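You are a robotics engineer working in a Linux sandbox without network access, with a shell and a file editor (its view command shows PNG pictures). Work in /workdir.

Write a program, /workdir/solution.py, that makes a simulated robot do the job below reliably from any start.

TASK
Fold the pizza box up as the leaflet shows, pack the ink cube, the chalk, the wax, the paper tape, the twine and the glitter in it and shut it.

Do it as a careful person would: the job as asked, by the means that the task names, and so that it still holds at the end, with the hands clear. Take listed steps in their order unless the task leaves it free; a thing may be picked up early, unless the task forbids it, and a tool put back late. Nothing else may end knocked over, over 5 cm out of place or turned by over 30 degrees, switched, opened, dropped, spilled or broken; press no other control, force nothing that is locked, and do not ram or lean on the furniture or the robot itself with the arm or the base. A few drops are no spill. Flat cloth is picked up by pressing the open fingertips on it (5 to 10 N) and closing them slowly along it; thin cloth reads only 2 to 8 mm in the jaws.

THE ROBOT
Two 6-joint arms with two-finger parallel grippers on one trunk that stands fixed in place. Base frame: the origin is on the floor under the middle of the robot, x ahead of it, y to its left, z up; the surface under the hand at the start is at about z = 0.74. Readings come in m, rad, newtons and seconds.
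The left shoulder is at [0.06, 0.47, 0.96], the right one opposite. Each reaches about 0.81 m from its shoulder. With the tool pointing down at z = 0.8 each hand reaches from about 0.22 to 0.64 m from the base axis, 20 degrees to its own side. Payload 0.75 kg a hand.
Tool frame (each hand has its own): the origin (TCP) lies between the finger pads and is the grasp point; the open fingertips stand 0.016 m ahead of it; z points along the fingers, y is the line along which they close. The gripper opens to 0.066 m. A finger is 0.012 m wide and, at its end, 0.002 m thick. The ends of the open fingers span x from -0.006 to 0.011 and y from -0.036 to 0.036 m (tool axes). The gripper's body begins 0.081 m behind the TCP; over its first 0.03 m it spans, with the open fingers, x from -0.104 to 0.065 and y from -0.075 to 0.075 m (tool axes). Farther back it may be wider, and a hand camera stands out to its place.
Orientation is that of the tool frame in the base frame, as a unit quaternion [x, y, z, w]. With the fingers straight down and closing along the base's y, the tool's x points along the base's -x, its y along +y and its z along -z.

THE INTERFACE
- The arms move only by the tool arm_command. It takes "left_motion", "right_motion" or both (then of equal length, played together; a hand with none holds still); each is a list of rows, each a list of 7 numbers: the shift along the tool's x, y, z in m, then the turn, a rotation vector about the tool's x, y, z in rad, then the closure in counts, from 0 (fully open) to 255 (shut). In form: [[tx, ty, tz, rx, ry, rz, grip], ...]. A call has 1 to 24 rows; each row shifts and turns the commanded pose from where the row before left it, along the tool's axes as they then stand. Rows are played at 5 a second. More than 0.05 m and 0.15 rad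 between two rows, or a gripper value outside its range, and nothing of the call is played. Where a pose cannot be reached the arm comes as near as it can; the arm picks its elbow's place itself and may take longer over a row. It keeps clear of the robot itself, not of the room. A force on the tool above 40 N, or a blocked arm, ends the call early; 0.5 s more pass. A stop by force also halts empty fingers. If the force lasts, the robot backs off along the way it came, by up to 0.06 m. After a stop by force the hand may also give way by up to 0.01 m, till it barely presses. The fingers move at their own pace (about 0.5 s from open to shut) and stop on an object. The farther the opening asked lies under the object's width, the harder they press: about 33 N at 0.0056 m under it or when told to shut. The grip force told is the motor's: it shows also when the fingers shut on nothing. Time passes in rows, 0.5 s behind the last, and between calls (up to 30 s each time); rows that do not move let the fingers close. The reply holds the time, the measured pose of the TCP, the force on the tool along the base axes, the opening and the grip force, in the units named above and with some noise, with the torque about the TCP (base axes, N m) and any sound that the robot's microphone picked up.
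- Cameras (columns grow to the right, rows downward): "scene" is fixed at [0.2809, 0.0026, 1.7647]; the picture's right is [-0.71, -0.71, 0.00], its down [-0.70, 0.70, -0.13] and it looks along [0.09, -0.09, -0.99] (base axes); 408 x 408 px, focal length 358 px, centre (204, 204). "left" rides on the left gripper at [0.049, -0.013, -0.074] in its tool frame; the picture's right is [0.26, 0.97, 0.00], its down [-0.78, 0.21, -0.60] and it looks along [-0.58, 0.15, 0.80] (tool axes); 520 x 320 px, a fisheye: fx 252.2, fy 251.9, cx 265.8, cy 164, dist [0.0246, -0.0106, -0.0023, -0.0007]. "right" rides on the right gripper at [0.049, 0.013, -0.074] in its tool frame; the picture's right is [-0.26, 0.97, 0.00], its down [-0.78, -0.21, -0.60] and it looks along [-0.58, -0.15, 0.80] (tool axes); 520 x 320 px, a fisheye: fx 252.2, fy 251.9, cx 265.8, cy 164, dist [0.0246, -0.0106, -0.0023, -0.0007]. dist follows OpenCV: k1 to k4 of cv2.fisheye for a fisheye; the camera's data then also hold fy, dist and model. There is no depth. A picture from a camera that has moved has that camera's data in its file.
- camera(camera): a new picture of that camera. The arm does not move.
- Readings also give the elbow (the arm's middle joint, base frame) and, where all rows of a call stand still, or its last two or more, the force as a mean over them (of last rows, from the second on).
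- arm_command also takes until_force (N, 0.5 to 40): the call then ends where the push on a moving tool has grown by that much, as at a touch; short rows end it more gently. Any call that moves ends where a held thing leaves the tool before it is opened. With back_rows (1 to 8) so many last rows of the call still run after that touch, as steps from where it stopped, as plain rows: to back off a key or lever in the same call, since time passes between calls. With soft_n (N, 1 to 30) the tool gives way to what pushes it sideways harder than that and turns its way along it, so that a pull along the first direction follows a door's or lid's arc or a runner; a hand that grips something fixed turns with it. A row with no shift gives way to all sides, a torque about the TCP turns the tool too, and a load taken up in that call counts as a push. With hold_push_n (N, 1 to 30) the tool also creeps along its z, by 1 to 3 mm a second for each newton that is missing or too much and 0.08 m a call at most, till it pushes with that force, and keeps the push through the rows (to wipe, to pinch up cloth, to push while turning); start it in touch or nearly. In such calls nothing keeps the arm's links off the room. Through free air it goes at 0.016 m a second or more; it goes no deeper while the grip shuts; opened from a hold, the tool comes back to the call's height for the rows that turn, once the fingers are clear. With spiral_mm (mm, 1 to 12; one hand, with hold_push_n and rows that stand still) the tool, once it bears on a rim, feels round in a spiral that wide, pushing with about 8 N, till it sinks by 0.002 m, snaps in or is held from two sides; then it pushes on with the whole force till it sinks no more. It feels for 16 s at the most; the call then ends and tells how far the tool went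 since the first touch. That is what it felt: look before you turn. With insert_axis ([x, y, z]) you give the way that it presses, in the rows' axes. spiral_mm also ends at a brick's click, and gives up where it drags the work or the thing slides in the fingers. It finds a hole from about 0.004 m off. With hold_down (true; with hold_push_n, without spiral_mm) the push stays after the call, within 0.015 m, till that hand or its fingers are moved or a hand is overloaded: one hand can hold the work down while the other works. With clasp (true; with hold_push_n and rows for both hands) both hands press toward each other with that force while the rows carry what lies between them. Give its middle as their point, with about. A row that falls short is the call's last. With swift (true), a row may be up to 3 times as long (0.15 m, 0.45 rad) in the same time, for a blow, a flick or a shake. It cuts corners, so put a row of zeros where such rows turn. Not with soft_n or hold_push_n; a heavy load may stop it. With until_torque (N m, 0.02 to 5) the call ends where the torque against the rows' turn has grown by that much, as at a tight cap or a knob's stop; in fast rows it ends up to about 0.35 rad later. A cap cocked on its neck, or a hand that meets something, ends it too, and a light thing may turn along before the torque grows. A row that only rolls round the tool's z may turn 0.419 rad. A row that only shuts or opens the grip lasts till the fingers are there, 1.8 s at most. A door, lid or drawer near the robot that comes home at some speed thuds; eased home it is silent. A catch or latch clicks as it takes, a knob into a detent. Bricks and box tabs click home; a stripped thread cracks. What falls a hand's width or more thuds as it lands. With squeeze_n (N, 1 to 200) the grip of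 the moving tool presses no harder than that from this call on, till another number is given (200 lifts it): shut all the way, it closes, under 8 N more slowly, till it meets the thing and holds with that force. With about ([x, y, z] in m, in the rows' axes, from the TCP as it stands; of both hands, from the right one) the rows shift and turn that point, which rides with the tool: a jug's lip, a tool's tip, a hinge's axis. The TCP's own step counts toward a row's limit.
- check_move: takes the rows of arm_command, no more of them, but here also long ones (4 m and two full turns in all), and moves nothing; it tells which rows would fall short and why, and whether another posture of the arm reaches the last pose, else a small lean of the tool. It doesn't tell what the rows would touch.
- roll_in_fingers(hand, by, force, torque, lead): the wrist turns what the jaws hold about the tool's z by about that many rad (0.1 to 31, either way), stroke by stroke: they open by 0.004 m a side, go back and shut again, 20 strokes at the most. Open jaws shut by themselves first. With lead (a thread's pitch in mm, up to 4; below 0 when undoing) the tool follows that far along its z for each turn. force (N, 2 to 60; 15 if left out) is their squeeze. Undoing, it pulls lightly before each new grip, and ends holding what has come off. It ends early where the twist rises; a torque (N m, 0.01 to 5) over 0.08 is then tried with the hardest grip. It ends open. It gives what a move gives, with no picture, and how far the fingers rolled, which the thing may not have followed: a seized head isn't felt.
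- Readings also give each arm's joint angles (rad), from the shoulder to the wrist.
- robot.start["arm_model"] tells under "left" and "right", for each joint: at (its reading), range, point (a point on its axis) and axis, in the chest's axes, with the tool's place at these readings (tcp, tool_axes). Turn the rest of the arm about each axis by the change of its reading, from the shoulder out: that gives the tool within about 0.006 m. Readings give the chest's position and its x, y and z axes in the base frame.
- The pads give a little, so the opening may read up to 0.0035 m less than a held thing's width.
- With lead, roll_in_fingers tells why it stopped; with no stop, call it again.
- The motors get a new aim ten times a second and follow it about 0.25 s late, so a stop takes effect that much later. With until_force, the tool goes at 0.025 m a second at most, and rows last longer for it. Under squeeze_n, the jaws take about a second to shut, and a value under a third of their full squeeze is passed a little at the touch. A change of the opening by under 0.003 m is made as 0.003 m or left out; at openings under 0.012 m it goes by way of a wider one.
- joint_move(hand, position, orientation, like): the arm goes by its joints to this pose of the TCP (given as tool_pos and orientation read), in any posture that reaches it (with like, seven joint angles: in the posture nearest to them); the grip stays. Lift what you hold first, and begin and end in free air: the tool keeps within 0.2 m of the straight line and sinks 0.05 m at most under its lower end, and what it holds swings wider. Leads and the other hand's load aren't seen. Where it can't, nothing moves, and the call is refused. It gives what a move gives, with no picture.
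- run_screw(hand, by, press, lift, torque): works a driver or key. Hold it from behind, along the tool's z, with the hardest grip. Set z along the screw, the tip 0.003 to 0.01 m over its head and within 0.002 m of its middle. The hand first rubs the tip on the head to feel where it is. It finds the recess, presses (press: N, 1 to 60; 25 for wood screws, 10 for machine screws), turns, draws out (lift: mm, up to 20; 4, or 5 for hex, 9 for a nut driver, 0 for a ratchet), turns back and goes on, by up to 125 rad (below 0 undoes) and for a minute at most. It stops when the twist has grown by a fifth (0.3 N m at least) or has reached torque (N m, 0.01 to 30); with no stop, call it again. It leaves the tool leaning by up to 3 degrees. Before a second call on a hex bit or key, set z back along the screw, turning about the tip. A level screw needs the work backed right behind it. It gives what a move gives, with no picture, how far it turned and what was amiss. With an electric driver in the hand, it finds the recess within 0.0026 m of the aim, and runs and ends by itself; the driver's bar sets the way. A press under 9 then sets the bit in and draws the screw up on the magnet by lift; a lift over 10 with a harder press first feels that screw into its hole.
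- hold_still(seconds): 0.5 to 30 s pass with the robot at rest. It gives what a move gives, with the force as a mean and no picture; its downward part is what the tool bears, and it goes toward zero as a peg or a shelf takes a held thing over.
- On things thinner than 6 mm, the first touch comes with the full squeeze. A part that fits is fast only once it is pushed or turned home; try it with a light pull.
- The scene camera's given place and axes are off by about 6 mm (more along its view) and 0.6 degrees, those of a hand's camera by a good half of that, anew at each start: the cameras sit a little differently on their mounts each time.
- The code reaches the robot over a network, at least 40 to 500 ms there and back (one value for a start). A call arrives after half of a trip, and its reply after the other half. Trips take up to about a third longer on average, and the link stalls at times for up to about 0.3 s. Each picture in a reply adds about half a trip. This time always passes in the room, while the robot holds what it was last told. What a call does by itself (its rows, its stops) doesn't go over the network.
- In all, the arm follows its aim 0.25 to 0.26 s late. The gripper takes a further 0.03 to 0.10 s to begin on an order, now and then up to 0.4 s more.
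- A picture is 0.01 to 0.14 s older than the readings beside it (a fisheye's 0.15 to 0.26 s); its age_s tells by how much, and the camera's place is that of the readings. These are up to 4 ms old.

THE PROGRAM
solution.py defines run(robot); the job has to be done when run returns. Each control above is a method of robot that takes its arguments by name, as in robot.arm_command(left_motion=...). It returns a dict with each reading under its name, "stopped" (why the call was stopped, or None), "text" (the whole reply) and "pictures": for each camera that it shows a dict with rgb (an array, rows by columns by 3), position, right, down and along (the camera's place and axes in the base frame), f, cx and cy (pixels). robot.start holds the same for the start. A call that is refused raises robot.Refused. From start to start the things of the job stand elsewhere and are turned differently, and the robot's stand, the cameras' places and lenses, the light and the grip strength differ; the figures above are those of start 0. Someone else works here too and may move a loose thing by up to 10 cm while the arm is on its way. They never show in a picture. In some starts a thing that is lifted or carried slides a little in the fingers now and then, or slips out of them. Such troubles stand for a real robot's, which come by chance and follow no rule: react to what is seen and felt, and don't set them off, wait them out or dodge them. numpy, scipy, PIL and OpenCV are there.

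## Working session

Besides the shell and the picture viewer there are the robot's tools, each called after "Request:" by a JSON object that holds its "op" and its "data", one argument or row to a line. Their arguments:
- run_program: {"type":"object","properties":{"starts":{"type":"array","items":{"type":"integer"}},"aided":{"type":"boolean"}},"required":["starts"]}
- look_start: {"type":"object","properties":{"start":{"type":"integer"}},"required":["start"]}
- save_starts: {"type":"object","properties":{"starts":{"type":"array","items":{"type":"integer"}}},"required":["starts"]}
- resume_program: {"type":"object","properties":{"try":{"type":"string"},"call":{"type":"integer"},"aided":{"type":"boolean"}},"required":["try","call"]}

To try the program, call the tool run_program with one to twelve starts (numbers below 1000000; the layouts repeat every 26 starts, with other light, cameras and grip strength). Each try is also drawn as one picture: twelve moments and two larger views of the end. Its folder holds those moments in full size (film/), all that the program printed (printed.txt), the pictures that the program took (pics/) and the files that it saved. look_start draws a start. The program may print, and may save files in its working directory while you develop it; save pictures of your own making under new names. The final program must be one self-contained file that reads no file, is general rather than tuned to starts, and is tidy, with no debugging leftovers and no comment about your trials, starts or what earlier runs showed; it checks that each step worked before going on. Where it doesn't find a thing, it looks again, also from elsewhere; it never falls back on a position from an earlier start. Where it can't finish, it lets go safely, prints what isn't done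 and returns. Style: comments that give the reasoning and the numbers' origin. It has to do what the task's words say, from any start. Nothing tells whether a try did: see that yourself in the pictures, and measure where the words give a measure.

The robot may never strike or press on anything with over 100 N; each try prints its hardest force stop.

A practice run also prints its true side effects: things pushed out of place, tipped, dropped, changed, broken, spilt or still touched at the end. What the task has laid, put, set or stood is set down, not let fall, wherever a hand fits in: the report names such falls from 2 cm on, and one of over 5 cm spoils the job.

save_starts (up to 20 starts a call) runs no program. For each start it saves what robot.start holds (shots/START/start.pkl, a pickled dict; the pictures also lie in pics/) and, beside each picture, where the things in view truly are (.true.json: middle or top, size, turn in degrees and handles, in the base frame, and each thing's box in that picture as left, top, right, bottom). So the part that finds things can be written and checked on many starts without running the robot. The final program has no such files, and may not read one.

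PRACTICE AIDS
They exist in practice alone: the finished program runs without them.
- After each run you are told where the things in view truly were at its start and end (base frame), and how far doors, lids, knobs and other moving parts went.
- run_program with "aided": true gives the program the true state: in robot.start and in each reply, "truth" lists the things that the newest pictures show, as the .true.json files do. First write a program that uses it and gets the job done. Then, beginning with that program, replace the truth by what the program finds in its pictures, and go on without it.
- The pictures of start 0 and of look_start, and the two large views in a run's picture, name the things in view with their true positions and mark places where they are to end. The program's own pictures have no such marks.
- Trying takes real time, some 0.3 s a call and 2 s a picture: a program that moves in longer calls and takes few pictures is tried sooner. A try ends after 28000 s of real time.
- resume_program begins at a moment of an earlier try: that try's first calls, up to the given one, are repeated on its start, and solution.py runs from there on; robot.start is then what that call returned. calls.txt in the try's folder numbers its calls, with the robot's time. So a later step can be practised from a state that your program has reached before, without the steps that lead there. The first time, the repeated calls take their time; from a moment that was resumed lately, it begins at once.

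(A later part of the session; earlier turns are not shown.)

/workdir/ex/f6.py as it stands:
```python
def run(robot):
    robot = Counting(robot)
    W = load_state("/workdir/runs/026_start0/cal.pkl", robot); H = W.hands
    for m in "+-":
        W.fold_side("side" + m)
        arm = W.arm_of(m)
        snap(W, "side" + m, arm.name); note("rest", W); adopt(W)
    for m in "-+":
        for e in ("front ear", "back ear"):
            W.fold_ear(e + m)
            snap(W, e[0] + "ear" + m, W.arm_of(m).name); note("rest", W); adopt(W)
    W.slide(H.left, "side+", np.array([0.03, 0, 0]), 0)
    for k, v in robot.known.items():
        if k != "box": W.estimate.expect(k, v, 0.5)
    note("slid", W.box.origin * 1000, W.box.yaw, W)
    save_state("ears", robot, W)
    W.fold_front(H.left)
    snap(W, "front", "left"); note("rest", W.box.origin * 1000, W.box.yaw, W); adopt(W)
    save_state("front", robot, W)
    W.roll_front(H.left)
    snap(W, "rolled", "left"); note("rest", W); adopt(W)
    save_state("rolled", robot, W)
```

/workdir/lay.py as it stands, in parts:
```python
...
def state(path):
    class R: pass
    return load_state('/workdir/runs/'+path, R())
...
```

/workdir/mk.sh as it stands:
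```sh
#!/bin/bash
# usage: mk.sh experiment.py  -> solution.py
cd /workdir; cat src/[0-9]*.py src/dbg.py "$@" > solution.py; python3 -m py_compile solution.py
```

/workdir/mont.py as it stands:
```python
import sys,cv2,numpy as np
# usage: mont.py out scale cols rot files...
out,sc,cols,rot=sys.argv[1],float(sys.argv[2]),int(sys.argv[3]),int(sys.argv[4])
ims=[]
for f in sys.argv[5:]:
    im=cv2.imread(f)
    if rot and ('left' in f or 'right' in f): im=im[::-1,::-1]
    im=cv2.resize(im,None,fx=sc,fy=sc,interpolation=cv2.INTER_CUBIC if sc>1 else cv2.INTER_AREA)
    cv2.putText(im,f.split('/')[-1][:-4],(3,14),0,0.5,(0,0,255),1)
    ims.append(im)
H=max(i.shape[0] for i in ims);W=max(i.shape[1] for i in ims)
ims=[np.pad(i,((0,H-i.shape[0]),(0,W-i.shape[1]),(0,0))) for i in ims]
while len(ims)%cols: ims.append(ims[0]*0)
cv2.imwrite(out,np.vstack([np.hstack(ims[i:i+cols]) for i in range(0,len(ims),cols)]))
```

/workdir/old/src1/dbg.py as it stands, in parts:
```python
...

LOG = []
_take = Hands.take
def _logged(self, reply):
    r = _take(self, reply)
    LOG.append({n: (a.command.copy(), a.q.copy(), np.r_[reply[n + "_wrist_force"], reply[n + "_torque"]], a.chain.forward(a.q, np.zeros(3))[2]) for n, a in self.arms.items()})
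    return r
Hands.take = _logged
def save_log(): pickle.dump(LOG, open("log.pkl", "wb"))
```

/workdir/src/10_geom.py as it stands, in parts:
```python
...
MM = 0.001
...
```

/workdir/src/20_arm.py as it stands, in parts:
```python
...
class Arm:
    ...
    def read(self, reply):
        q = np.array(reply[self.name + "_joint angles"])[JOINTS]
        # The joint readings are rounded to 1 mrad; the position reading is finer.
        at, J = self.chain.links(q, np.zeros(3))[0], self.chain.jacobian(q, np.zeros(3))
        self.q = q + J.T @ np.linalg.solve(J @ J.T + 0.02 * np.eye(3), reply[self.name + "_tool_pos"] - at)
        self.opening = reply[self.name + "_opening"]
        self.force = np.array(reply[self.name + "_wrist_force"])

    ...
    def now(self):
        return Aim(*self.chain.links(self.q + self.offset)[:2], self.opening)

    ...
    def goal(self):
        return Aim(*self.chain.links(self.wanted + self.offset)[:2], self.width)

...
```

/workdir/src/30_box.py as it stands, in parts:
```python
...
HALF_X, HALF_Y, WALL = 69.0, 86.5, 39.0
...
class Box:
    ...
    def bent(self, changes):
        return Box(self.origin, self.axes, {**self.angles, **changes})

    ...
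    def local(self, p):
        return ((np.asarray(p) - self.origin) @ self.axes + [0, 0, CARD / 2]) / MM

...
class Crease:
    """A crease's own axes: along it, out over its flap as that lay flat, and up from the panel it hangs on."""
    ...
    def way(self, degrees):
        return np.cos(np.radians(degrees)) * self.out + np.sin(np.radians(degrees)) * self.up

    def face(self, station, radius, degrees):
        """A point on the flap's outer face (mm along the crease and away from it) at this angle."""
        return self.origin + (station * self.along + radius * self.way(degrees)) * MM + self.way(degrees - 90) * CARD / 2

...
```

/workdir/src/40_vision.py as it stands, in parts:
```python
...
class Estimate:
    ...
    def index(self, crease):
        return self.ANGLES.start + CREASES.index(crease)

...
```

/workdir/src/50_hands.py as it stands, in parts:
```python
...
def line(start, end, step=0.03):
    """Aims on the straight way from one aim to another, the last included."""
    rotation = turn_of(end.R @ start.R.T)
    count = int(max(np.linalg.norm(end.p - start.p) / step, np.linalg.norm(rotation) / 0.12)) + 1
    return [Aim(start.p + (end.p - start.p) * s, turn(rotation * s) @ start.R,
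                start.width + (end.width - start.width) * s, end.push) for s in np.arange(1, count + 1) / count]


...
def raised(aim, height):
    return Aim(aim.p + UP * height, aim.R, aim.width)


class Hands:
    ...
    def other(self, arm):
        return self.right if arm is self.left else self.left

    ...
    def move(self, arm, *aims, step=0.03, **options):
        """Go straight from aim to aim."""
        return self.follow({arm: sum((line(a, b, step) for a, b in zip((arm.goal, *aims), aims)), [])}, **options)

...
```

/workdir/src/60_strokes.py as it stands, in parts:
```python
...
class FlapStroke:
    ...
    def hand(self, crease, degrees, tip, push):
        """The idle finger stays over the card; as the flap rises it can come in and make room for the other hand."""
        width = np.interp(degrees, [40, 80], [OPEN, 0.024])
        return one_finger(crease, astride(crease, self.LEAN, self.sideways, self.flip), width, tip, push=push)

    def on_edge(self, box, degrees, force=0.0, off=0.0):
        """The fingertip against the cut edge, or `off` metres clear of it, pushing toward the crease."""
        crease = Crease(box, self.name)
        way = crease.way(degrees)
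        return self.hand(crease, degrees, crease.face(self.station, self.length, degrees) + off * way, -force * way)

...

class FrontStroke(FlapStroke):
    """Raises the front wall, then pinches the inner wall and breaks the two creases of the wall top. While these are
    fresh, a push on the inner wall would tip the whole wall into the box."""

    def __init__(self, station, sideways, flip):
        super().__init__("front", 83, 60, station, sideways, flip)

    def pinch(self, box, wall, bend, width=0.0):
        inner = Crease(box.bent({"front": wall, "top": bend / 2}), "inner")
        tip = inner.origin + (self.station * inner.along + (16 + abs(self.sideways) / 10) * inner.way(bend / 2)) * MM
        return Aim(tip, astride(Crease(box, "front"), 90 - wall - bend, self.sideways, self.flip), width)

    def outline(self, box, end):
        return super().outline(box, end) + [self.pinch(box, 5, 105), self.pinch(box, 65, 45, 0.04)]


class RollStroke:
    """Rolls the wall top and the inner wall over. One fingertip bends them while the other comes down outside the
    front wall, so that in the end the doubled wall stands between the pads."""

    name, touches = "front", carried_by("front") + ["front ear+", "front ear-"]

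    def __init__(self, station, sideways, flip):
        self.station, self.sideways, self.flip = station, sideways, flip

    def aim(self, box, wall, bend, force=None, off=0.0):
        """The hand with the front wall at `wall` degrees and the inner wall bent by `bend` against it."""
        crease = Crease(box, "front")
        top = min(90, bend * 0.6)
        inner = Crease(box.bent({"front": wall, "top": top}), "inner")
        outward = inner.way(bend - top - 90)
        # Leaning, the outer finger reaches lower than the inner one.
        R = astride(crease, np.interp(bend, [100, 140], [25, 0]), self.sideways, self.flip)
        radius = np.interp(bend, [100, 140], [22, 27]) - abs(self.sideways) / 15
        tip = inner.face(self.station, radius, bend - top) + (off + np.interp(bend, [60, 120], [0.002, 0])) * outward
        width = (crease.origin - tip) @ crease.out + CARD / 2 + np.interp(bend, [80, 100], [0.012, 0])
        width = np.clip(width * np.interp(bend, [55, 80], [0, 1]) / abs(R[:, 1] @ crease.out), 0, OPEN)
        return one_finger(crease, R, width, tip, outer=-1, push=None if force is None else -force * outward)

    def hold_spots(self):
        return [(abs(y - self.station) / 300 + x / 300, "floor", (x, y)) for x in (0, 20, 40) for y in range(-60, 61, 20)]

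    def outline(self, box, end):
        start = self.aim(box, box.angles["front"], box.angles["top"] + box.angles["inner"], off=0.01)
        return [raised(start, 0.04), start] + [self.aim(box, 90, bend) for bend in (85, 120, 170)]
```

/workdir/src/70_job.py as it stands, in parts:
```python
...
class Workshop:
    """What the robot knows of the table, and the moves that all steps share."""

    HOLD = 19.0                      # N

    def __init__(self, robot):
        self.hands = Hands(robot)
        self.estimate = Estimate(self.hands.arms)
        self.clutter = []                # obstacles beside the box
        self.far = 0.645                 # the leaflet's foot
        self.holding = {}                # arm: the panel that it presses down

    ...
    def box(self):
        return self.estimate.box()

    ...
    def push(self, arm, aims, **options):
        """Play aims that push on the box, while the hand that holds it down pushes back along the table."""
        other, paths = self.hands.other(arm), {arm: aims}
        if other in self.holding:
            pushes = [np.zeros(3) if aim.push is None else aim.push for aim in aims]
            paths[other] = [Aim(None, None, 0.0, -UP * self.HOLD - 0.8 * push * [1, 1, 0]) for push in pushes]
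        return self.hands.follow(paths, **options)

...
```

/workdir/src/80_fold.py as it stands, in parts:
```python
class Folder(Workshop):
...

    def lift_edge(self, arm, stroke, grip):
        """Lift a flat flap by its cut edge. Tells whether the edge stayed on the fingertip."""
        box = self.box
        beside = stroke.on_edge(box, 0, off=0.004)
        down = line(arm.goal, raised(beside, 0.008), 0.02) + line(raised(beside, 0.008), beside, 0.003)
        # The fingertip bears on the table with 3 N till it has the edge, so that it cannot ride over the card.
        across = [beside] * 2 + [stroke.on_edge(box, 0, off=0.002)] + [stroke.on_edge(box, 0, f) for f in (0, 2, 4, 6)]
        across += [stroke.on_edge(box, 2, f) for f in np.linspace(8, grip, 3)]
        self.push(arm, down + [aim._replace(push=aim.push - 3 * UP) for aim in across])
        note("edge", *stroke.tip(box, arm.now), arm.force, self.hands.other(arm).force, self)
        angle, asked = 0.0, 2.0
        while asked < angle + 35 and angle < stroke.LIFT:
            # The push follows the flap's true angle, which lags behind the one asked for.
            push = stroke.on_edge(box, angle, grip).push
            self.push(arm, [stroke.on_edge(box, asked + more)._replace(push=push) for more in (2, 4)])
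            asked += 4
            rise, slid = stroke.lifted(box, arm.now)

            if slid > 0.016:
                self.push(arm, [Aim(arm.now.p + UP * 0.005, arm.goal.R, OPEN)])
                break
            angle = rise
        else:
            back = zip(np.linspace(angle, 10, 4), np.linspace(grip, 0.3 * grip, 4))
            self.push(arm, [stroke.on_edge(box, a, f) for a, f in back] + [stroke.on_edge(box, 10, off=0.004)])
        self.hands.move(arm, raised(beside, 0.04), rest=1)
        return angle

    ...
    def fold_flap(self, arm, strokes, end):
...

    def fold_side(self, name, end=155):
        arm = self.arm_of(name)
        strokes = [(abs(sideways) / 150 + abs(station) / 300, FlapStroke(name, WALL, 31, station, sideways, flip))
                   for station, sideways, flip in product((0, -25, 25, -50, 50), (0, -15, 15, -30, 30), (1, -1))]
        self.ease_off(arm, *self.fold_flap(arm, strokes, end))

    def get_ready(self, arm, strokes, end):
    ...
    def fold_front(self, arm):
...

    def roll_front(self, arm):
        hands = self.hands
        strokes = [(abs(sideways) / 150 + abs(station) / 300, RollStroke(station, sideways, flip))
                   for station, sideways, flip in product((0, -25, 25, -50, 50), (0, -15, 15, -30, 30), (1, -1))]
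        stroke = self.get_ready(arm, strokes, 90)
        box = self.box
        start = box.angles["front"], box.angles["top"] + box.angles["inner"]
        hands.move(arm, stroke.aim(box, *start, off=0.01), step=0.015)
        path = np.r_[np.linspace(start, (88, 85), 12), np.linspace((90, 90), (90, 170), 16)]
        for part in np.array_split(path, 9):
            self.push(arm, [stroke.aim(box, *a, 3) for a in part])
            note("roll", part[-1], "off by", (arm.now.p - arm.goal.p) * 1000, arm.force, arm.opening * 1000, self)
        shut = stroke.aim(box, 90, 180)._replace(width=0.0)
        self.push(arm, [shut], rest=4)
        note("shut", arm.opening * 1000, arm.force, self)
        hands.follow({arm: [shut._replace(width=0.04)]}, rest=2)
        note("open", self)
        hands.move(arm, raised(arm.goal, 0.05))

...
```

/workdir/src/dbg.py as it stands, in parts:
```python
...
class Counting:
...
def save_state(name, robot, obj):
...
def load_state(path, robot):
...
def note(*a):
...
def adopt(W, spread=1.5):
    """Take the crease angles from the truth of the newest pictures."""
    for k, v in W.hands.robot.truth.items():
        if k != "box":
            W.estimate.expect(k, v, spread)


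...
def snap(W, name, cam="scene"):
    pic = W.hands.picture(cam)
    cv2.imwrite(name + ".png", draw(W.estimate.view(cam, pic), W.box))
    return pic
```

```bash
cd /workdir; d=$(ls -d runs/* | tail -1); grep -v "^plan" $d/printed.txt | cut -c1-200 | head -60
```

```text
[33] edge 5.3 35.7 [-8.1 26.1  0.2] [  1. -10.  25.] | T: side+=4 [362. -17.  -6.   0.]
[43] set 6.8 | T: side+=7 [364. -19.  -7.   0.]
[45] flap side+ asked 135.0 got 135.6 33.9 | T: side+=134 [365. -20.  -8.   0.]
[46] flap side+ asked 154.4 got 145.2 34.1 | T: side+=143 fe+=-16 be+=-16 [365. -20.  -8.   0.]
[47] flap side+ asked 164.2 got 152.5 34.1 | T: side+=151 fe+=-41 be+=-41 [365. -20.  -8.   0.]
[50] rest | T: side+=89 fe+=-38 be+=-38 [365. -20.  -8.   0.]
[60] edge 1.3 36.1 [ -7.4 -21.3  -3.9] [ 3.9  7.2 26.3] | T: side+=89 be+=-38 [366. -19.  -7.   0.]
[71] set 10.9 | T: side+=89 be+=-38 side-=12 [368. -17.  -5.   0.]
[73] flap side- asked 135.0 got 138.3 35.5 | T: side+=89 be+=-38 side-=135 [369. -15.  -4.   0.]
[74] flap side- asked 151.7 got 146.0 35.8 | T: side+=89 be+=-38 side-=143 fe-=-17 be-=-17 [369. -15.  -4.   0.]
[75] flap side- asked 160.7 got 147.1 35.9 | T: side+=89 be+=-38 side-=144 fe-=-22 be-=-22 [369. -15.  -4.   0.]
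   !! call 76 arm_command stopped: stopped in row 3 (right hand): the force on the tool passed its limit at 40 N (the readings are from after the stop) (hand on the other arm); the commanded pose is n
Traceback (most recent call last):
  File "solution.py", line 1376, in run
    W.fold_side("side" + m)
    ~~~~~~~~~~~^^^^^^^^^^^^
  File "solution.py", line 1168, in fold_side
    self.ease_off(arm, *self.fold_flap(arm, strokes, end))
                        ~~~~~~~~~~~~~~^^^^^^^^^^^^^^^^^^^
  File "solution.py", line 1162, in fold_flap
    return stroke, self.bend_flap(arm, stroke, end)
                   ~~~~~~~~~~~~~~^^^^^^^^^^^^^^^^^^
  File "solution.py", line 1139, in bend_flap
    self.push(arm, [stroke.behind(box, a, 5) for a in more])
    ~~~~~~~~~^^^^^^^^^^^^^^^^^^^^^^^^^^^^^^^^^^^^^^^^^^^^^^^
  File "solution.py", line 1055, in push
    return self.hands.follow(paths, **options)
           ~~~~~~~~~~~~~~~~~^^^^^^^^^^^^^^^^^^
  File "solution.py", line 796, in follow
    raise Failed(f"the move was stopped: {reply['stopped'] or 'out of reach'}")
devsol.Failed: the move was stopped: stopped in row 3 (right hand): the force on the tool passed its limit at 40 N (the readings are from after the stop) (hand on the other arm); the commanded pose is
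```

```bash
cd /workdir; grep -l "=====" runs/*/printed.txt | head; grep -h -A6 "=====" runs/02[2-5]*/printed.txt | grep -E "=====|rest|flap" | cut -c1-150 | head -40; sed -i 's/name, end=155/name, end=143/' src/80_fold.py; ./mk.sh ex/f6.py
```

```text
runs/017_start0/printed.txt
runs/019_start0/printed.txt
runs/022_start0/printed.txt
===== 130 0
[100] flap side- asked 111.5 got 120.8 | T: {'side-': 116, 'side+': 64} [363. -14.  -5.   0.]
[101] flap side- asked 120.7 got 124.3 | T: {'side-': 120, 'side+': 64} [363. -14.  -5.   0.]
[102] flap side- asked 126.4 got 133.0 | T: {'side-': 129, 'side+': 64} [363. -14.  -5.   0.]
[104] rest | T: {'side+': 64, 'side-': 70} [363. -14.  -5.   0.]
===== 130 3
[107] flap side- asked 110.1 got 118.8 | T: {'side-': 115, 'side+': 64} [363. -14.  -5.   0.]
[108] flap side- asked 121.3 got 127.2 | T: {'side-': 123, 'side+': 64} [363. -14.  -5.   0.]
[111] rest | T: {'side+': 64, 'side-': 71} [363. -14.  -5.   0.]
===== 130 10
[114] flap side- asked 111.2 got 118.5 | T: {'side-': 115, 'side+': 64} [363. -14.  -5.   0.]
[115] flap side- asked 122.7 got 128.1 | T: {'side-': 124, 'side+': 64} [363. -14.  -5.   0.]
[118] rest | T: {'side+': 64, 'side-': 72} [363. -14.  -5.   0.]
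===== 138 3
[121] flap side- asked 122.3 got 129.4 | T: {'side-': 125, 'side+': 64} [363. -14.  -5.   0.]
[122] flap side- asked 130.9 got 137.4 | T: {'side-': 133, 'side+': 64} [363. -14.  -5.   0.]
[125] rest | T: {'side+': 64, 'side-': 78} [363. -14.  -5.   0.]
===== 148 3
[128] flap side- asked 128.3 got 135.8 | T: {'side-': 132, 'side+': 64} [363. -14.  -5.   0.]
[129] flap side- asked 140.5 got 143.8 | T: {'side-': 139, 'side+': 64, 'front ear-': -7} [363. -14.  -5.   0.]
[130] flap side- asked 144.8 got 147.1 | T: {'side-': 142, 'side+': 64, 'front ear-': -17} [363. -14.  -5.   0.]
[133] rest | T: {'side+': 64, 'side-': 85, 'front ear-': -8, 'back ear-': -8} [363. -14.  -5.   0.]
===== 160 3
[136] flap side- asked 144.7 got 146.4 | T: {'side-': 142, 'side+': 64, 'front ear-': -15} [363. -14.  -5.   0.]
[137] flap side- asked 158.3 got 152.1 | T: {'side-': 147, 'side+': 64, 'front ear-': -28} [363. -14.  -5.   0.]
[138] flap side- asked 166.2 got 163.1 | T: {'side-': 160, 'side+': 64, 'front ear-': -73, 'back ear-': -73} [363. -13.  -5.   0.]
[141] rest | T: {'side+': 64, 'side-': 94, 'front ear-': -42, 'back ear-': -42} [363. -13.  -5.   0.]
[142] rest | T: {'side+': 64, 'side-': 94, 'front ear-': -42, 'back ear-': -42} [363. -13.  -5.   0.]
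```

Request:
{"op": "resume_program", "data": {
  "try": "026_start0",
  "call": 25,
  "aided": true
}}

```text
start 0: the program crashed; ended at 385 s after 124 calls; force stops 0; side effects: none; picture: runs/040_start0/film.png
truly, at the start (base frame, m): pizza box middle [0.36, -0.014, 0.741], turned -94.0 degrees; ink cube middle [0.562, 0.249, 0.757], turned 103.0 degrees; pizza box inside top [0.361, -0.014, 0.743], turned -94.0 degrees; chalk middle [0.491, 0.226, 0.757], turned 108.0 degrees; wax middle [0.42, 0.203, 0.757], turned 113.0 degrees; paper tape middle [0.436, -0.245, 0.757], turned 116.0 degrees; twine middle [0.372, -0.283, 0.757], turned 121.0 degrees; glitter middle [0.307, -0.321, 0.757], turned 126.0 degrees; pizza box right side middle [0.353, -0.12, 0.741], turned to 0.0 degrees (shut 90.0, open 0.0); pizza box right back ear middle [0.441, -0.125, 0.741], turned to 0.0 degrees (shut 90.0, open 0.0); second narrow board middle [0.372, -0.283, 0.744], turned 121.0 degrees; pizza box right front ear middle [0.263, -0.114, 0.741], turned to 0.0 degrees (shut 90.0, open 0.0); pizza box right lid wing middle [0.528, -0.121, 0.741], turned to 0.0 degrees (shut 90.0, open 0.0); pizza box back wall middle [0.448, -0.02, 0.741], turned to -0.0 degrees (shut 90.0, open 0.0); pizza box left side middle [0.366, 0.092, 0.741], turned to 0.0 degrees (shut 90.0, open 0.0); pizza box left front ear middle [0.277, 0.097, 0.741], turned to 0.0 degrees (shut 90.0, open 0.0)
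truly, at the end (base frame, m): pizza box middle [0.413, -0.018, 0.741], turned -95.0 degrees; ink cube middle [0.562, 0.249, 0.757], turned 103.0 degrees; pizza box inside top [0.415, -0.018, 0.743], turned -95.0 degrees; chalk middle [0.491, 0.226, 0.757], turned 108.0 degrees; wax middle [0.42, 0.203, 0.757], turned 113.0 degrees; paper tape middle [0.436, -0.245, 0.757], turned 116.0 degrees; glitter middle [0.307, -0.321, 0.757], turned 126.0 degrees; pizza box inner wall middle [0.28, -0.007, 0.742], turned to 1.2 degrees (shut 90.0, open 0.0); pizza box right side middle [0.406, -0.108, 0.761], turned to 79.8 degrees (shut 90.0, open 0.0); pizza box wall top middle [0.302, -0.008, 0.742], turned to 1.0 degrees (shut 90.0, open 0.0); pizza box right front ear middle [0.34, -0.078, 0.765], turned to 85.7 degrees (shut 90.0, open 0.0); pizza box front wall middle [0.325, -0.01, 0.742], turned to 0.0 degrees (shut 90.0, open 0.0); pizza box right back ear middle [0.475, -0.092, 0.764], turned to 85.6 degrees (shut 90.0, open 0.0); pizza box back wall middle [0.502, -0.026, 0.742], turned to 0.0 degrees (shut 90.0, open 0.0); pizza box left front ear middle [0.352, 0.053, 0.765], turned to 86.3 degrees (shut 90.0, open 0.0); pizza box left side middle [0.421, 0.071, 0.761], turned to 80.8 degrees (shut 90.0, open 0.0)
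truly, parts that move: pizza box right side turns from 90 (shut) to 0 (open) degrees: 0 at the start, 0 to 139.6 on the way, 79.8 at the end; pizza box right back ear turns from 90 (shut) to 0 (open) degrees: 0 at the start, -11.2 to 152.2 on the way, 85.6 at the end; pizza box right front ear turns from 90 (shut) to 0 (open) degrees: 0 at the start, -11.2 to 151.8 on the way, 85.7 at the end; pizza box right lid wing turns from 90 (shut) to 0 (open) degrees: 0 at the start, 0 to 0 on the way, -0 at the end; pizza box back wall turns from 90 (shut) to 0 (open) degrees: -0 at the start, -0 to 0.2 on the way, 0 at the end; pizza box left side turns from 90 (shut) to 0 (open) degrees: 0 at the start, 0 to 140.9 on the way, 80.8 at the end; pizza box left front ear turns from 90 (shut) to 0 (open) degrees: 0 at the start, -14 to 153.1 on the way, 86.3 at the end; pizza box front wall turns from 90 (shut) to 0 (open) degrees: -0 at the start, -0 to 5.3 on the way, 0 at the end
 'flip': 1, 'touches': ['side-', 'front ear-', 'back ear-']} (np.float64(0.0), np.float64(13.5))
[61] edge 2.5 35.0 [-10.8 -24.9  -3.6] [-1.8 13.5 27.7] | T: side+=81 [365. -17.  -6.   0.]
[71] set 8.8 | T: side+=81 side-=9 [368. -14.  -4.   0.]
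[73] flap side- asked 125.0 got 128.6 36.3 | T: side+=81 side-=126 [370. -13.  -3.   0.]
[74] flap side- asked 139.4 got 139.1 35.9 | T: side+=81 side-=137 fe-=-4 be-=-4 [370. -13.  -3.   0.]
[75] flap side- asked 143.3 got 141.4 36.0 | T: side+=81 side-=139 fe-=-10 be-=-10 [370. -13.  -3.   0.]
[78] rest | T: side+=81 side-=80 [370. -13.  -3.   0.]
plan front ear- 0.46 {'name': 'front ear-', 'upright': 78, 'flip': -1, 'side': 'side-', 'sign': -1, 'touches': ['front ear-', 'side-']} (np.float64(0.0), np.float64(13.5))
[89] rest | T: side+=80 side-=80 fe-=86 [369. -13.  -4.   0.]
plan back ear- 0.54 {'name': 'back ear-', 'upright': 70, 'flip': 1, 'side': 'side-', 'sign': -1, 'touches': ['back ear-', 'side-']} (np.float64(0.0), np.float64(13.5))
[100] rest | T: side+=80 side-=80 fe-=86 be-=86 [369. -13.  -4.   0.]
plan front ear+ 0.6 {'name': 'front ear+', 'upright': 70, 'flip': 1, 'side': 'side+', 'sign': 1, 'touches': ['front ear+', 'side+']} (0, -20)
[117] rest | T: side+=81 fe+=87 side-=80 fe-=86 be-=86 [368. -14.  -4.   0.]
plan back ear+ 0.49 {'name': 'back ear+', 'upright': 70, 'flip': -1, 'side': 'side+', 'sign': 1, 'touches': ['back ear+', 'side+']} (0, -20)
[128] rest | T: side+=81 fe+=87 be+=86 side-=80 fe-=86 be-=86 [367. -13.  -3.   0.]
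[138] slid [391.3 -17.9 742.5] -4.5 | T: side+=81 fe+=86 be+=86 be-=86 [392. -17.  -4.   0.]
checkpoint ears call 138
plan front 1.0 {'name': 'front', 'length': 83, 'radius': 59.0, 'station': 15, 'sideways': 15, 'flip': 1, 'touches': ['front', 'top', 'inner']} (np.int64(16), np.int64(-15))
[146] edge 2.2 71.0 [-5.9  1.2 -4.4] [ 9.7  4.1 -1.8] | T: fe+=86 side-=80 fe-=86 be-=86 [403. -17.  -5.   0.]
Traceback (most recent call last):
  File "solution.py", line 1388, in run
    W.fold_front(H.left)
    ~~~~~~~~~~~~^^^^^^^^
  File "solution.py", line 1202, in fold_front
    stroke, _ = self.fold_flap(arm, strokes, 85)
                ~~~~~~~~~~~~~~^^^^^^^^^^^^^^^^^^
  File "solution.py", line 1157, in fold_flap
    raise Failed("slipped")
devsol.Failed: slipped
```

```bash
cd /workdir; d=$(ls -d runs/* | tail -1); grep -v "^plan" $d/printed.txt | cut -c1-200 | head -45
```

```text
[33] edge 4.3 35.8 [-7.3 25.2 -0.1] [ 1.8 -8.6 24.7] | T: side+=3 [362. -17.  -6.   0.]
[44] set 7.0 | T: side+=8 [364. -18.  -6.   0.]
[46] flap side+ asked 125.0 got 129.1 33.0 | T: side+=128 [365. -20.  -7.   0.]
[47] flap side+ asked 138.9 got 138.7 33.1 | T: side+=137 fe+=-4 be+=-4 [365. -20.  -7.   0.]
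[48] flap side+ asked 143.3 got 142.2 33.2 | T: side+=140 fe+=-13 be+=-13 [365. -20.  -7.   0.]
[51] rest | T: side+=81 [365. -20.  -7.   0.]
[61] edge 2.5 35.0 [-10.8 -24.9  -3.6] [-1.8 13.5 27.7] | T: side+=81 [365. -17.  -6.   0.]
[71] set 8.8 | T: side+=81 side-=9 [368. -14.  -4.   0.]
[73] flap side- asked 125.0 got 128.6 36.3 | T: side+=81 side-=126 [370. -13.  -3.   0.]
[74] flap side- asked 139.4 got 139.1 35.9 | T: side+=81 side-=137 fe-=-4 be-=-4 [370. -13.  -3.   0.]
[75] flap side- asked 143.3 got 141.4 36.0 | T: side+=81 side-=139 fe-=-10 be-=-10 [370. -13.  -3.   0.]
[78] rest | T: side+=81 side-=80 [370. -13.  -3.   0.]
[89] rest | T: side+=80 side-=80 fe-=86 [369. -13.  -4.   0.]
[100] rest | T: side+=80 side-=80 fe-=86 be-=86 [369. -13.  -4.   0.]
[117] rest | T: side+=81 fe+=87 side-=80 fe-=86 be-=86 [368. -14.  -4.   0.]
[128] rest | T: side+=81 fe+=87 be+=86 side-=80 fe-=86 be-=86 [367. -13.  -3.   0.]
[138] slid [391.3 -17.9 742.5] -4.5 | T: side+=81 fe+=86 be+=86 be-=86 [392. -17.  -4.   0.]
checkpoint ears call 138
[146] edge 2.2 71.0 [-5.9  1.2 -4.4] [ 9.7  4.1 -1.8] | T: fe+=86 side-=80 fe-=86 be-=86 [403. -17.  -5.   0.]
Traceback (most recent call last):
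  File "solution.py", line 1388, in run
    W.fold_front(H.left)
    ~~~~~~~~~~~~^^^^^^^^
  File "solution.py", line 1202, in fold_front
    stroke, _ = self.fold_flap(arm, strokes, 85)
                ~~~~~~~~~~~~~~^^^^^^^^^^^^^^^^^^
  File "solution.py", line 1157, in fold_flap
    raise Failed("slipped")
devsol.Failed: slipped
```

```bash
cd /workdir; sed -n 136,150p runs/040_start0/calls.txt; ls runs/040_start0/pics | tail -8; python3 - <<'E'
exec(open('/workdir/lay.py').read())
np.set_printoptions(precision=1)
for p in ('026_start0/cal.pkl','033_start0/sides.pkl','037_start0/ears.pkl','040_start0/ears.pkl'):
    W=state(p); E=W.estimate
    print(p, np.degrees(E.mean[:12]), E.mean[12:24]*1000, E.mean[E.POSE]*1000)
print(np.degrees(np.sqrt(np.diag(E.cov))[:12]))
E
python3 mont.py v/a.png 1 3 1 $(ls runs/040_start0/pics/*.png | tail -5) runs/040_start0/film/11*
```

```text
136 343.9 s arm_command
137 345.0 s arm_command
138 345.2 s camera
139 363.4 s arm_command
140 367.1 s arm_command
141 367.3 s camera
142 369.8 s arm_command
143 376.0 s arm_command
144 377.3 s arm_command
145 377.5 s camera
146 381.7 s arm_command
147 382.8 s arm_command
148 383.7 s arm_command
149 384.9 s arm_command
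165_left.json
165_left.png
172_left.json
172_left.png
176_right.json
176_right.png
180_left.json
180_left.png
026_start0/cal.pkl [-0.4 -0.3 -0.2  1.8  1.4 -1.3  0.  -0.2  0.2 -0.3  1.7 -2.4] [-3.6 -4.1 -4.3  1.1 -3.4  2.1  0.9 -3.7  1.4 -1.9 -3.   2.4] [355.8 -16.2 742.1  -0.1  -0.7 -65.4]
033_start0/sides.pkl [-0.3 -0.3 -0.1  1.8  1.5 -1.4  0.1 -0.3  0.2 -0.4  1.7 -2.3] [-3.7 -4.2 -4.3  0.8 -3.2  1.7  0.9 -3.7  1.5 -1.5 -3.6  2.6] [ 363.7  -19.2  742.2   -0.3   -1.  -105.5]
037_start0/ears.pkl [-0.5 -0.  -0.6  1.8  1.4 -1.6  0.  -0.  -0.1 -0.4  1.5 -2.3] [-3.6 -4.2 -4.4  0.6 -3.   1.6  0.9 -3.6  1.5 -0.9 -3.9  3. ] [394.6 -17.4 741.9   0.2  -2.4 -79.5]
040_start0/ears.pkl [-0.5 -0.4 -0.2  1.6  1.5 -1.6  0.  -0.4  0.2 -0.5  1.7 -2.4] [-3.7 -4.2 -4.2  0.1 -3.4  1.3  0.9 -3.5  1.5 -0.6 -3.7  3.2] [391.3 -17.9 742.5   0.1  -2.5 -78.1]
[0.2 0.2 0.3 0.2 0.2 0.3 0.2 0.2 0.3 0.2 0.2 0.3]
```

View /workdir/v/a.png

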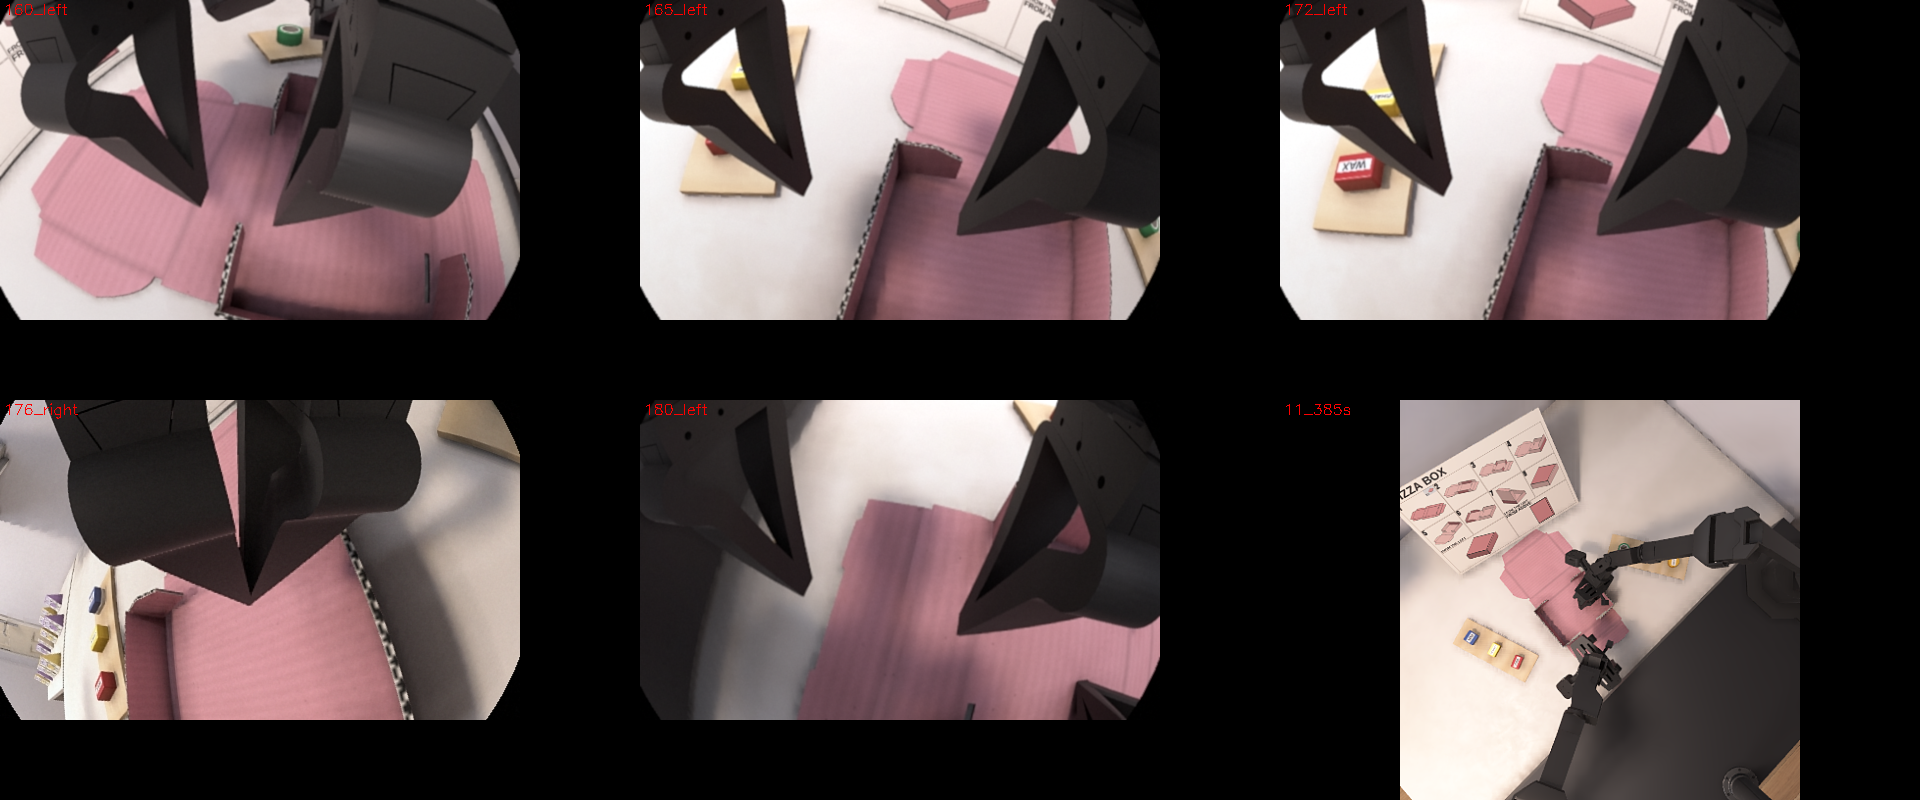

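```bash
cd /workdir; cat > ex/f7.py <<'E'
def run(robot):
    robot = Counting(robot)
    W = load_state("/workdir/runs/040_start0/ears.pkl", robot); H = W.hands
    old = H.follow
    def follow(paths, **k):
        r = old(paths, **k)
        a = H.right
        print(robot.n, [x.name for x in paths], W.box.local(a.now.p), W.box.local(a.goal.p), a.force, np.degrees(a.command - a.q), a.in_step)
        return r
    H.follow = follow
    W.fold_front(H.left)
E
./mk.sh ex/f7.py
```

```text
(no output)
```

Request:
{"op": "resume_program", "data": {
  "try": "040_start0",
  "call": 138,
  "aided": true
}}

```text
start 0: the program ran to its end; ended at 420 s after 29 calls; force stops 0; side effects: kit box is still touched; picture: runs/041_start0/film.png
truly, at the start (base frame, m): pizza box middle [0.36, -0.014, 0.741], turned -94.0 degrees; ink cube middle [0.562, 0.249, 0.757], turned 103.0 degrees; pizza box inside top [0.361, -0.014, 0.743], turned -94.0 degrees; chalk middle [0.491, 0.226, 0.757], turned 108.0 degrees; wax middle [0.42, 0.203, 0.757], turned 113.0 degrees; paper tape middle [0.436, -0.245, 0.757], turned 116.0 degrees; twine middle [0.372, -0.283, 0.757], turned 121.0 degrees; glitter middle [0.307, -0.321, 0.757], turned 126.0 degrees; pizza box right side middle [0.353, -0.12, 0.741], turned to 0.0 degrees (shut 90.0, open 0.0); pizza box right back ear middle [0.441, -0.125, 0.741], turned to 0.0 degrees (shut 90.0, open 0.0); second narrow board middle [0.372, -0.283, 0.744], turned 121.0 degrees; pizza box right front ear middle [0.263, -0.114, 0.741], turned to 0.0 degrees (shut 90.0, open 0.0); pizza box right lid wing middle [0.528, -0.121, 0.741], turned to 0.0 degrees (shut 90.0, open 0.0); pizza box back wall middle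 [0.448, -0.02, 0.741], turned to -0.0 degrees (shut 90.0, open 0.0); pizza box left side middle [0.366, 0.092, 0.741], turned to 0.0 degrees (shut 90.0, open 0.0); pizza box left front ear middle [0.277, 0.097, 0.741], turned to 0.0 degrees (shut 90.0, open 0.0)
truly, at the end (base frame, m): pizza box middle [0.39, -0.02, 0.741], turned -94.0 degrees; ink cube middle [0.562, 0.249, 0.757], turned 103.0 degrees; pizza box inside top [0.392, -0.02, 0.743], turned -94.0 degrees; chalk middle [0.491, 0.226, 0.757], turned 108.0 degrees; wax middle [0.42, 0.203, 0.757], turned 113.0 degrees; paper tape middle [0.436, -0.245, 0.757], turned 116.0 degrees; glitter middle [0.307, -0.321, 0.757], turned 126.0 degrees; pizza box right back ear middle [0.453, -0.092, 0.764], turned to 85.7 degrees (shut 90.0, open 0.0); pizza box right side middle [0.384, -0.11, 0.761], turned to 79.8 degrees (shut 90.0, open 0.0); pizza box back wall middle [0.479, -0.026, 0.741], turned to 0.2 degrees (shut 90.0, open 0.0); pizza box inner wall middle [0.275, -0.012, 0.777], turned to 2.4 degrees (shut 90.0, open 0.0); pizza box right front ear middle [0.318, -0.081, 0.765], turned to 85.9 degrees (shut 90.0, open 0.0); pizza box left front ear middle [0.328, 0.05, 0.765], turned to 86.5 degrees (shut 90.0, open 0.0); pizza box left back ear middle [0.462, 0.043, 0.764], turned to 85.9 degrees (shut 90.0, open 0.0); pizza box wall top middle [0.283, -0.013, 0.756], turned to 52.2 degrees (shut 90.0, open 0.0); pizza box front wall middle [0.302, -0.014, 0.747], turned to 16.4 degrees (shut 90.0, open 0.0)
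truly, parts that move: pizza box right side turns from 90 (shut) to 0 (open) degrees: 0 at the start, 0 to 139.6 on the way, 79.8 at the end; pizza box right back ear turns from 90 (shut) to 0 (open) degrees: 0 at the start, -11.2 to 152.2 on the way, 85.7 at the end; pizza box right front ear turns from 90 (shut) to 0 (open) degrees: 0 at the start, -11.2 to 151.8 on the way, 85.9 at the end; pizza box right lid wing turns from 90 (shut) to 0 (open) degrees: 0 at the start, 0 to 0 on the way, -0 at the end; pizza box back wall turns from 90 (shut) to 0 (open) degrees: -0 at the start, -0 to 0.2 on the way, 0.2 at the end; pizza box left side turns from 90 (shut) to 0 (open) degrees: 0 at the start, 0 to 140.9 on the way, 80.9 at the end; pizza box left front ear turns from 90 (shut) to 0 (open) degrees: 0 at the start, -14 to 153.1 on the way, 86.5 at the end; pizza box front wall turns from 90 (shut) to 0 (open) degrees: -0 at the start, -0.3 to 54.2 on the way, 16.4 at the end
 2.5  2.9  3.  -2.4  0.3 -0.3] True
153 ['left', 'right'] [ 14.2 -17.1   3.3] [ 16.2 -14.9   4.3] [-1.5 -4.3 34.7] [ 0.   2.7  1.9 -1.8 -1.5 -0.7] True
154 ['left'] [ 14.2 -17.1   3.3] [ 16.2 -14.9   4.3] [-1.3 -3.8 36.5] [ 0.   2.7  1.9 -1.8 -1.5 -0.7] True
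[155] set 5.6 | T: fe+=86 side-=80 fe-=86 be-=86 [390. -20.  -4.   0.]
157 ['left', 'right'] [ 14.5 -15.6   3.3] [ 16.8 -13.2   4.3] [ 6.6  2.6 32. ] [ 1.2  2.9  2.3 -2.  -0.4 -0.7] True
[157] flap front asked 65.0 got 62.4 65.5 | T: front=27 top=60 inner=14 fe+=86 side-=80 fe-=86 be-=86 [390. -20.  -4.   0.]
158 ['left', 'right'] [ 14.5 -15.6   3.2] [ 16.8 -13.2   4.3] [10.3  4.3 30.9] [ 1.3  2.9  2.4 -2.  -0.2 -0.7] True
[158] flap front asked 85.0 got 92.0 63.1 | T: front=54 top=68 inner=11 fe+=86 side-=80 fe-=86 be-=86 [390. -20.  -4.   0.]
159 ['left', 'right'] [ 14.6 -15.6   3.3] [ 16.8 -13.2   4.3] [-3.2 -3.5 34.6] [-0.1  2.8  1.9 -1.2 -1.3 -1.2] True
[159] pinched | T: front=42 top=61 inner=8 fe+=86 side-=80 fe-=86 be-=86 [390. -20.  -4.   0.]
160 ['left', 'right'] [ 14.8 -15.6   3.3] [ 16.8 -13.2   4.3] [-3.3 -4.8 34.4] [-0.1  2.8  1.9 -1.2 -1.2 -1.2] True
[160] crimp [62.6 30. ] off by [-8.  -6.8  3.4] [-7.7  9.   4.8] 1.8 | T: front=31 top=64 inner=8 fe+=86 side-=80 fe-=86 be-=86 [390. -20.  -4.   0.]
161 ['left', 'right'] [ 14.8 -15.6   3.3] [ 16.8 -13.2   4.3] [-3.2 -4.4 34.1] [-0.1  2.8  1.9 -1.1 -1.2 -1.2] True
[161] crimp [43.4 55. ] off by [-6.2 -7.1  4. ] [-7.5  9.3  5.6] 1.6 | T: front=17 top=70 inner=11 fe+=86 side-=80 fe-=86 be-=86 [390. -20.  -4.   0.]
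162 ['left', 'right'] [ 14.8 -15.5   3.3] [ 16.8 -13.2   4.3] [-2.7 -4.9 32.5] [-0.1  2.8  1.9 -1.1 -1.2 -1.2] True
[162] crimp [24.2 80. ] off by [-2.5 -7.3  7. ] [-5.6  4.5  6.1] 1.6 | T: front=5 top=80 inner=12 fe+=86 side-=80 fe-=86 be-=86 [390. -20.  -4.   0.]
163 ['left', 'right'] [ 14.9 -15.5   3.3] [ 16.8 -13.2   4.3] [-2.9 -3.7 33.6] [-0.1  2.8  2.  -1.1 -1.2 -1.3] True
[163] crimp [  5. 105.] off by [ 7.  -8.1 16. ] [-3.2  5.7 15.9] 1.6 | T: top=95 inner=12 fe+=86 side-=80 fe-=86 be-=86 [390. -20.  -4.   0.]
165 ['left', 'right'] [ 14.8 -15.4   3.4] [ 16.8 -13.2   4.3] [-3.7 -3.  33.8] [-0.1  2.8  1.9 -1.1 -1.1 -1.3] True
[165] back | T: front=28 top=77 inner=6 fe+=86 side-=80 fe-=86 be-=86 [390. -20.  -4.   0.]
166 ['left'] [ 14.8 -15.4   3.4] [ 16.8 -13.2   4.3] [-2.6 -3.6 34.1] [-0.1  2.8  1.9 -1.1 -1.1 -1.3] True
167 ['left'] [ 14.9 -15.4   3.4] [ 16.8 -13.2   4.3] [-3.1 -2.7 34.1] [-0.1  2.8  1.9 -1.1 -1.1 -1.3] True
```

```bash
cd /workdir; head -20 runs/041_start0/printed.txt | cut -c1-200; sed -n 139,146p runs/041_start0/calls.txt; ls runs/041_start0/pics; cat runs/040_start0/pics/176_right.json | tr -d ' \n' | cut -c1-400; echo; cat $(ls runs/041_start0/pics/*right.json | tail -1) | tr -d ' \n' | cut -c1-400
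```

```text
plan front 1.0 {'name': 'front', 'length': 83, 'radius': 59.0, 'station': 15, 'sideways': 15, 'flip': 1, 'touches': ['front', 'top', 'inner']} (np.int64(16), np.int64(-15))
139 ['left'] [ -57.6 -457.3  211.1] [ -55.4 -457.8  209.3] [ 2.5  1.  -0.3] [-0.7 -0.6  0.   0.3 -0.5 -0.5] True
140 ['right'] [ 19.7 -51.6  50.3] [ 20.4 -54.9  49. ] [-3.8 -2.9  4.3] [-0.3 -0.4 -0.1  1.1 -0.3 -1.1] True
142 ['right'] [ 15.6 -13.4   3.3] [ 16.  -15.    4.4] [ 2.  -1.2 38. ] [-0.2  3.2  2.2 -1.5 -1.2 -1. ] True
144 ['left'] [ 15.7 -13.4   3.3] [ 16.  -15.    4.4] [ 1.6 -0.9 37.8] [-0.2  3.2  2.1 -1.8 -1.  -0.7] True
146 ['left', 'right'] [ 14.2 -15.1   3.2] [ 16.2 -14.9   4.3] [20.8 15.  24.2] [ 2.4  2.9  3.3 -2.3  0.8 -0.7] True
[146] edge 1.2 83.6 [-11.    5.5  -3.7] [20.8 15.  24.2] | T: fe+=86 side-=80 fe-=86 be-=86 [390. -18.  -4.   0.]
147 ['left', 'right'] [ 14.2 -15.8   3.1] [ 16.2 -14.9   4.3] [20.1 12.4 26. ] [ 2.5  2.9  3.2 -2.4  0.6 -0.4] True
148 ['left', 'right'] [ 14.3 -16.4   3.3] [ 16.2 -14.9   4.3] [20.2 10.  27.5] [ 2.6  2.9  3.2 -2.4  0.5 -0.1] True
149 ['left', 'right'] [ 14.2 -16.6   3.3] [ 16.2 -14.9   4.3] [18.2 10.1 26. ] [ 2.6  2.9  3.1 -2.4  0.4 -0.1] True
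150 ['left', 'right'] [ 14.1 -16.7   3.3] [ 16.2 -14.9   4.3] [14.2  7.7 27. ] [ 2.6  2.9  3.1 -2.4  0.4 -0.1] True
151 ['left', 'right'] [ 14.1 -16.9   3.3] [ 16.2 -14.9   4.3] [14.2  7.5 26.7] [ 2.6  2.9  3.  -2.4  0.3 -0.1] True
152 ['left', 'right'] [ 14.  -16.9   3.3] [ 16.2 -14.9   4.3] [17.3  9.2 25.8] [ 2.5  2.9  3.  -2.4  0.3 -0.3] True
153 ['left', 'right'] [ 14.2 -17.1   3.3] [ 16.2 -14.9   4.3] [-1.5 -4.3 34.7] [ 0.   2.7  1.9 -1.8 -1.5 -0.7] True
154 ['left'] [ 14.2 -17.1   3.3] [ 16.2 -14.9   4.3] [-1.3 -3.8 36.5] [ 0.   2.7  1.9 -1.8 -1.5 -0.7] True
[155] set 5.6 | T: fe+=86 side-=80 fe-=86 be-=86 [390. -20.  -4.   0.]
157 ['left', 'right'] [ 14.5 -15.6   3.3] [ 16.8 -13.2   4.3] [ 6.6  2.6 32. ] [ 1.2  2.9  2.3 -2.  -0.4 -0.7] True
[157] flap front asked 65.0 got 62.4 65.5 | T: front=27 top=60 inner=14 fe+=86 side-=80 fe-=86 be-=86 [390. -20.  -4.   0.]
158 ['left', 'right'] [ 14.5 -15.6   3.2] [ 16.8 -13.2   4.3] [10.3  4.3 30.9] [ 1.3  2.9  2.4 -2.  -0.2 -0.7] True
[158] flap front asked 85.0 got 92.0 63.1 | T: front=54 top=68 inner=11 fe+=86 side-=80 fe-=86 be-=86 [390. -20.  -4.   0.]
139 366.5 s arm_command
140 370.4 s arm_command
141 370.5 s camera
142 372.9 s arm_command
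143 378.5 s arm_command
144 379.7 s arm_command
145 379.9 s camera
146 383.9 s arm_command
173_left.json
173_left.png
177_right.json
177_right.png
181_left.json
181_left.png
192_left.json
192_left.png
{"position":[0.368,-0.1215,0.8648],"right":[0.278,0.7159,0.6405],"down":[0.7667,-0.5671,0.301],"along":[0.5787,0.4074,-0.7065],"f":252.2,"cx":265.8,"cy":164.0,"fy":251.9,"dist":[0.0246,-0.0106,-0.0023,-0.0007],"model":"fisheye","age_s":0.221}

{"position":[0.3688,-0.1202,0.8656],"right":[0.2791,0.716,0.6398],"down":[0.7657,-0.568,0.3017],"along":[0.5795,0.4057,-0.7068],"f":252.2,"cx":265.8,"cy":164.0,"fy":251.9,"dist":[0.0246,-0.0106,-0.0023,-0.0007],"model":"fisheye","age_s":0.206}
```

```bash
cd /workdir; python3 - <<'E'
s=open('src/60_strokes.py').read()
a=s.index('class FrontStroke('); b=s.index('class RollStroke:')
new='''class FrontStroke(FlapStroke):
    """Raises the front wall by the inner wall's edge. The edge sticks to the pad, so the finger's way decides which
    crease gives. It breaks that of the wall top first: while this is fresh, a push on the inner wall would tip the
    whole wall into the box."""

    BEND = 85           # degrees

    def __init__(self, station, sideways, flip):
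        super().__init__("front", 83, 72, station, sideways, flip)

    def bending(self, box, wall, bend, force=0.0, off=0.0):
        crease, top = Crease(box, "front"), Crease(box.bent({"front": wall}), "top")
        slope = wall + bend
        depth = np.interp(slope, [40, 80], [0, self.length - self.radius]) * MM
        inward = crease.way(max(slope, 90) + 90)
        tip = top.face(self.station, self.length - WALL, bend) - depth * crease.way(max(slope, 90 - self.LEAN))
        return self.hand(crease, slope, tip - off * inward, force * inward)

    def outline(self, box, end):
        start = self.on_edge(box, 0, off=0.004)
        return [raised(start, 0.04), start] + [self.bending(box, *a) for a in ((10, 40), (10, self.BEND), (end, self.BEND))]


'''
open('src/60_strokes.py','w').write(s[:a]+new+s[b:])
s=open('src/80_fold.py').read()
s=s.replace('''    def lift_edge(self, arm, stroke, grip):
        """Lift a flat flap by its cut edge. Tells whether the edge stayed on the fingertip."""
        box = self.box
''','''    def catch_edge(self, arm, stroke, grip):
        """Press a fingertip against the cut edge of a flap that lies flat."""
        box = self.box
''').replace('''        angle, asked = 0.0, 2.0
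''','''
    def lift_edge(self, arm, stroke, grip):
        """Lift a flat flap by its cut edge. Tells how far it got."""
        self.catch_edge(arm, stroke, grip)
        box, angle, asked = self.box, 0.0, 2.0
''').replace("self.hands.move(arm, raised(beside, 0.04), rest=1)","self.hands.move(arm, raised(stroke.on_edge(box, 0, off=0.004), 0.04), rest=1)")
a=s.index('        stroke, _ = self.fold_flap(arm, strokes, 85)'); b=s.index('    def roll_front(')
new='''        stroke = self.get_ready(arm, strokes, 85)
        box = self.box
        self.catch_edge(arm, stroke, 10)
        bends = np.r_[np.arange(4, 40, 3), np.linspace(40, stroke.BEND, 10)]
        for part in np.array_split(bends, 5):
            self.push(arm, [stroke.bending(box, min(10, 0.55 * b), b, np.interp(b, [20, 70], [10, 5])) for b in part])
            note("top", part[-1], (arm.now.p - arm.goal.p) * 1000, hands.other(arm).force, self)
        for part in np.array_split(np.arange(10, 86, 5), 3):
            self.push(arm, [stroke.bending(box, wall, stroke.BEND, 3) for wall in part])
            note("wall", part[-1], (arm.now.p - arm.goal.p) * 1000, self)
        hands.take(hands.robot.hold_still(seconds=2))
        clear = stroke.bending(box, 40, 35, off=0.005)
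        self.push(arm, [stroke.bending(box, *a) for a in np.linspace((85, stroke.BEND), (45, 40), 8)] + [clear]
                  + line(clear, raised(clear, 0.04)))

'''
s=s[:a]+new+s[b:]
open('src/80_fold.py','w').write(s)
s=open('src/70_job.py').read()
s=s.replace("HOLD = 19.0 ","HOLD = 15.0 ")
open('src/70_job.py','w').write(s)
s=open('src/dbg.py').read()
s+='''

LOG = []


def log_joints(W):
    H = W.hands; old = H.take
    def take(reply):
        old(reply)
        for n, a in H.arms.items():
            if a.in_step: LOG.append((n, a.q.copy(), a.command.copy(), np.r_[reply[n + "_wrist_force"], reply[n + "_torque"]]))
        pickle.dump(LOG, open("log.pkl", "wb"))
        return reply
    return take
'''
open('src/dbg.py','w').write(s)
E
cat > ex/f7.py <<'E'
def run(robot):
    robot = Counting(robot)
    W = load_state("/workdir/runs/040_start0/ears.pkl", robot); H = W.hands
    t = log_joints(W); H.take = t
    W.fold_front(H.left)
    snap(W, "front", "left"); note("rest", W.box.origin * 1000, W.box.yaw, W); adopt(W)
    del H.take
    save_state("front", robot, W)
    H.take = t
    W.roll_front(H.left)
    snap(W, "rolled", "left"); note("rest", W); adopt(W)
    del H.take
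    save_state("rolled", robot, W)
E
./mk.sh ex/f7.py; cat > last.sh <<'E'
#!/bin/bash
d=$(ls -d /workdir/runs/* | tail -1); grep -v "^plan" $d/printed.txt | cut -c1-200 | head -${1:-40}
E
chmod +x last.sh
```

```text
(no output)
```

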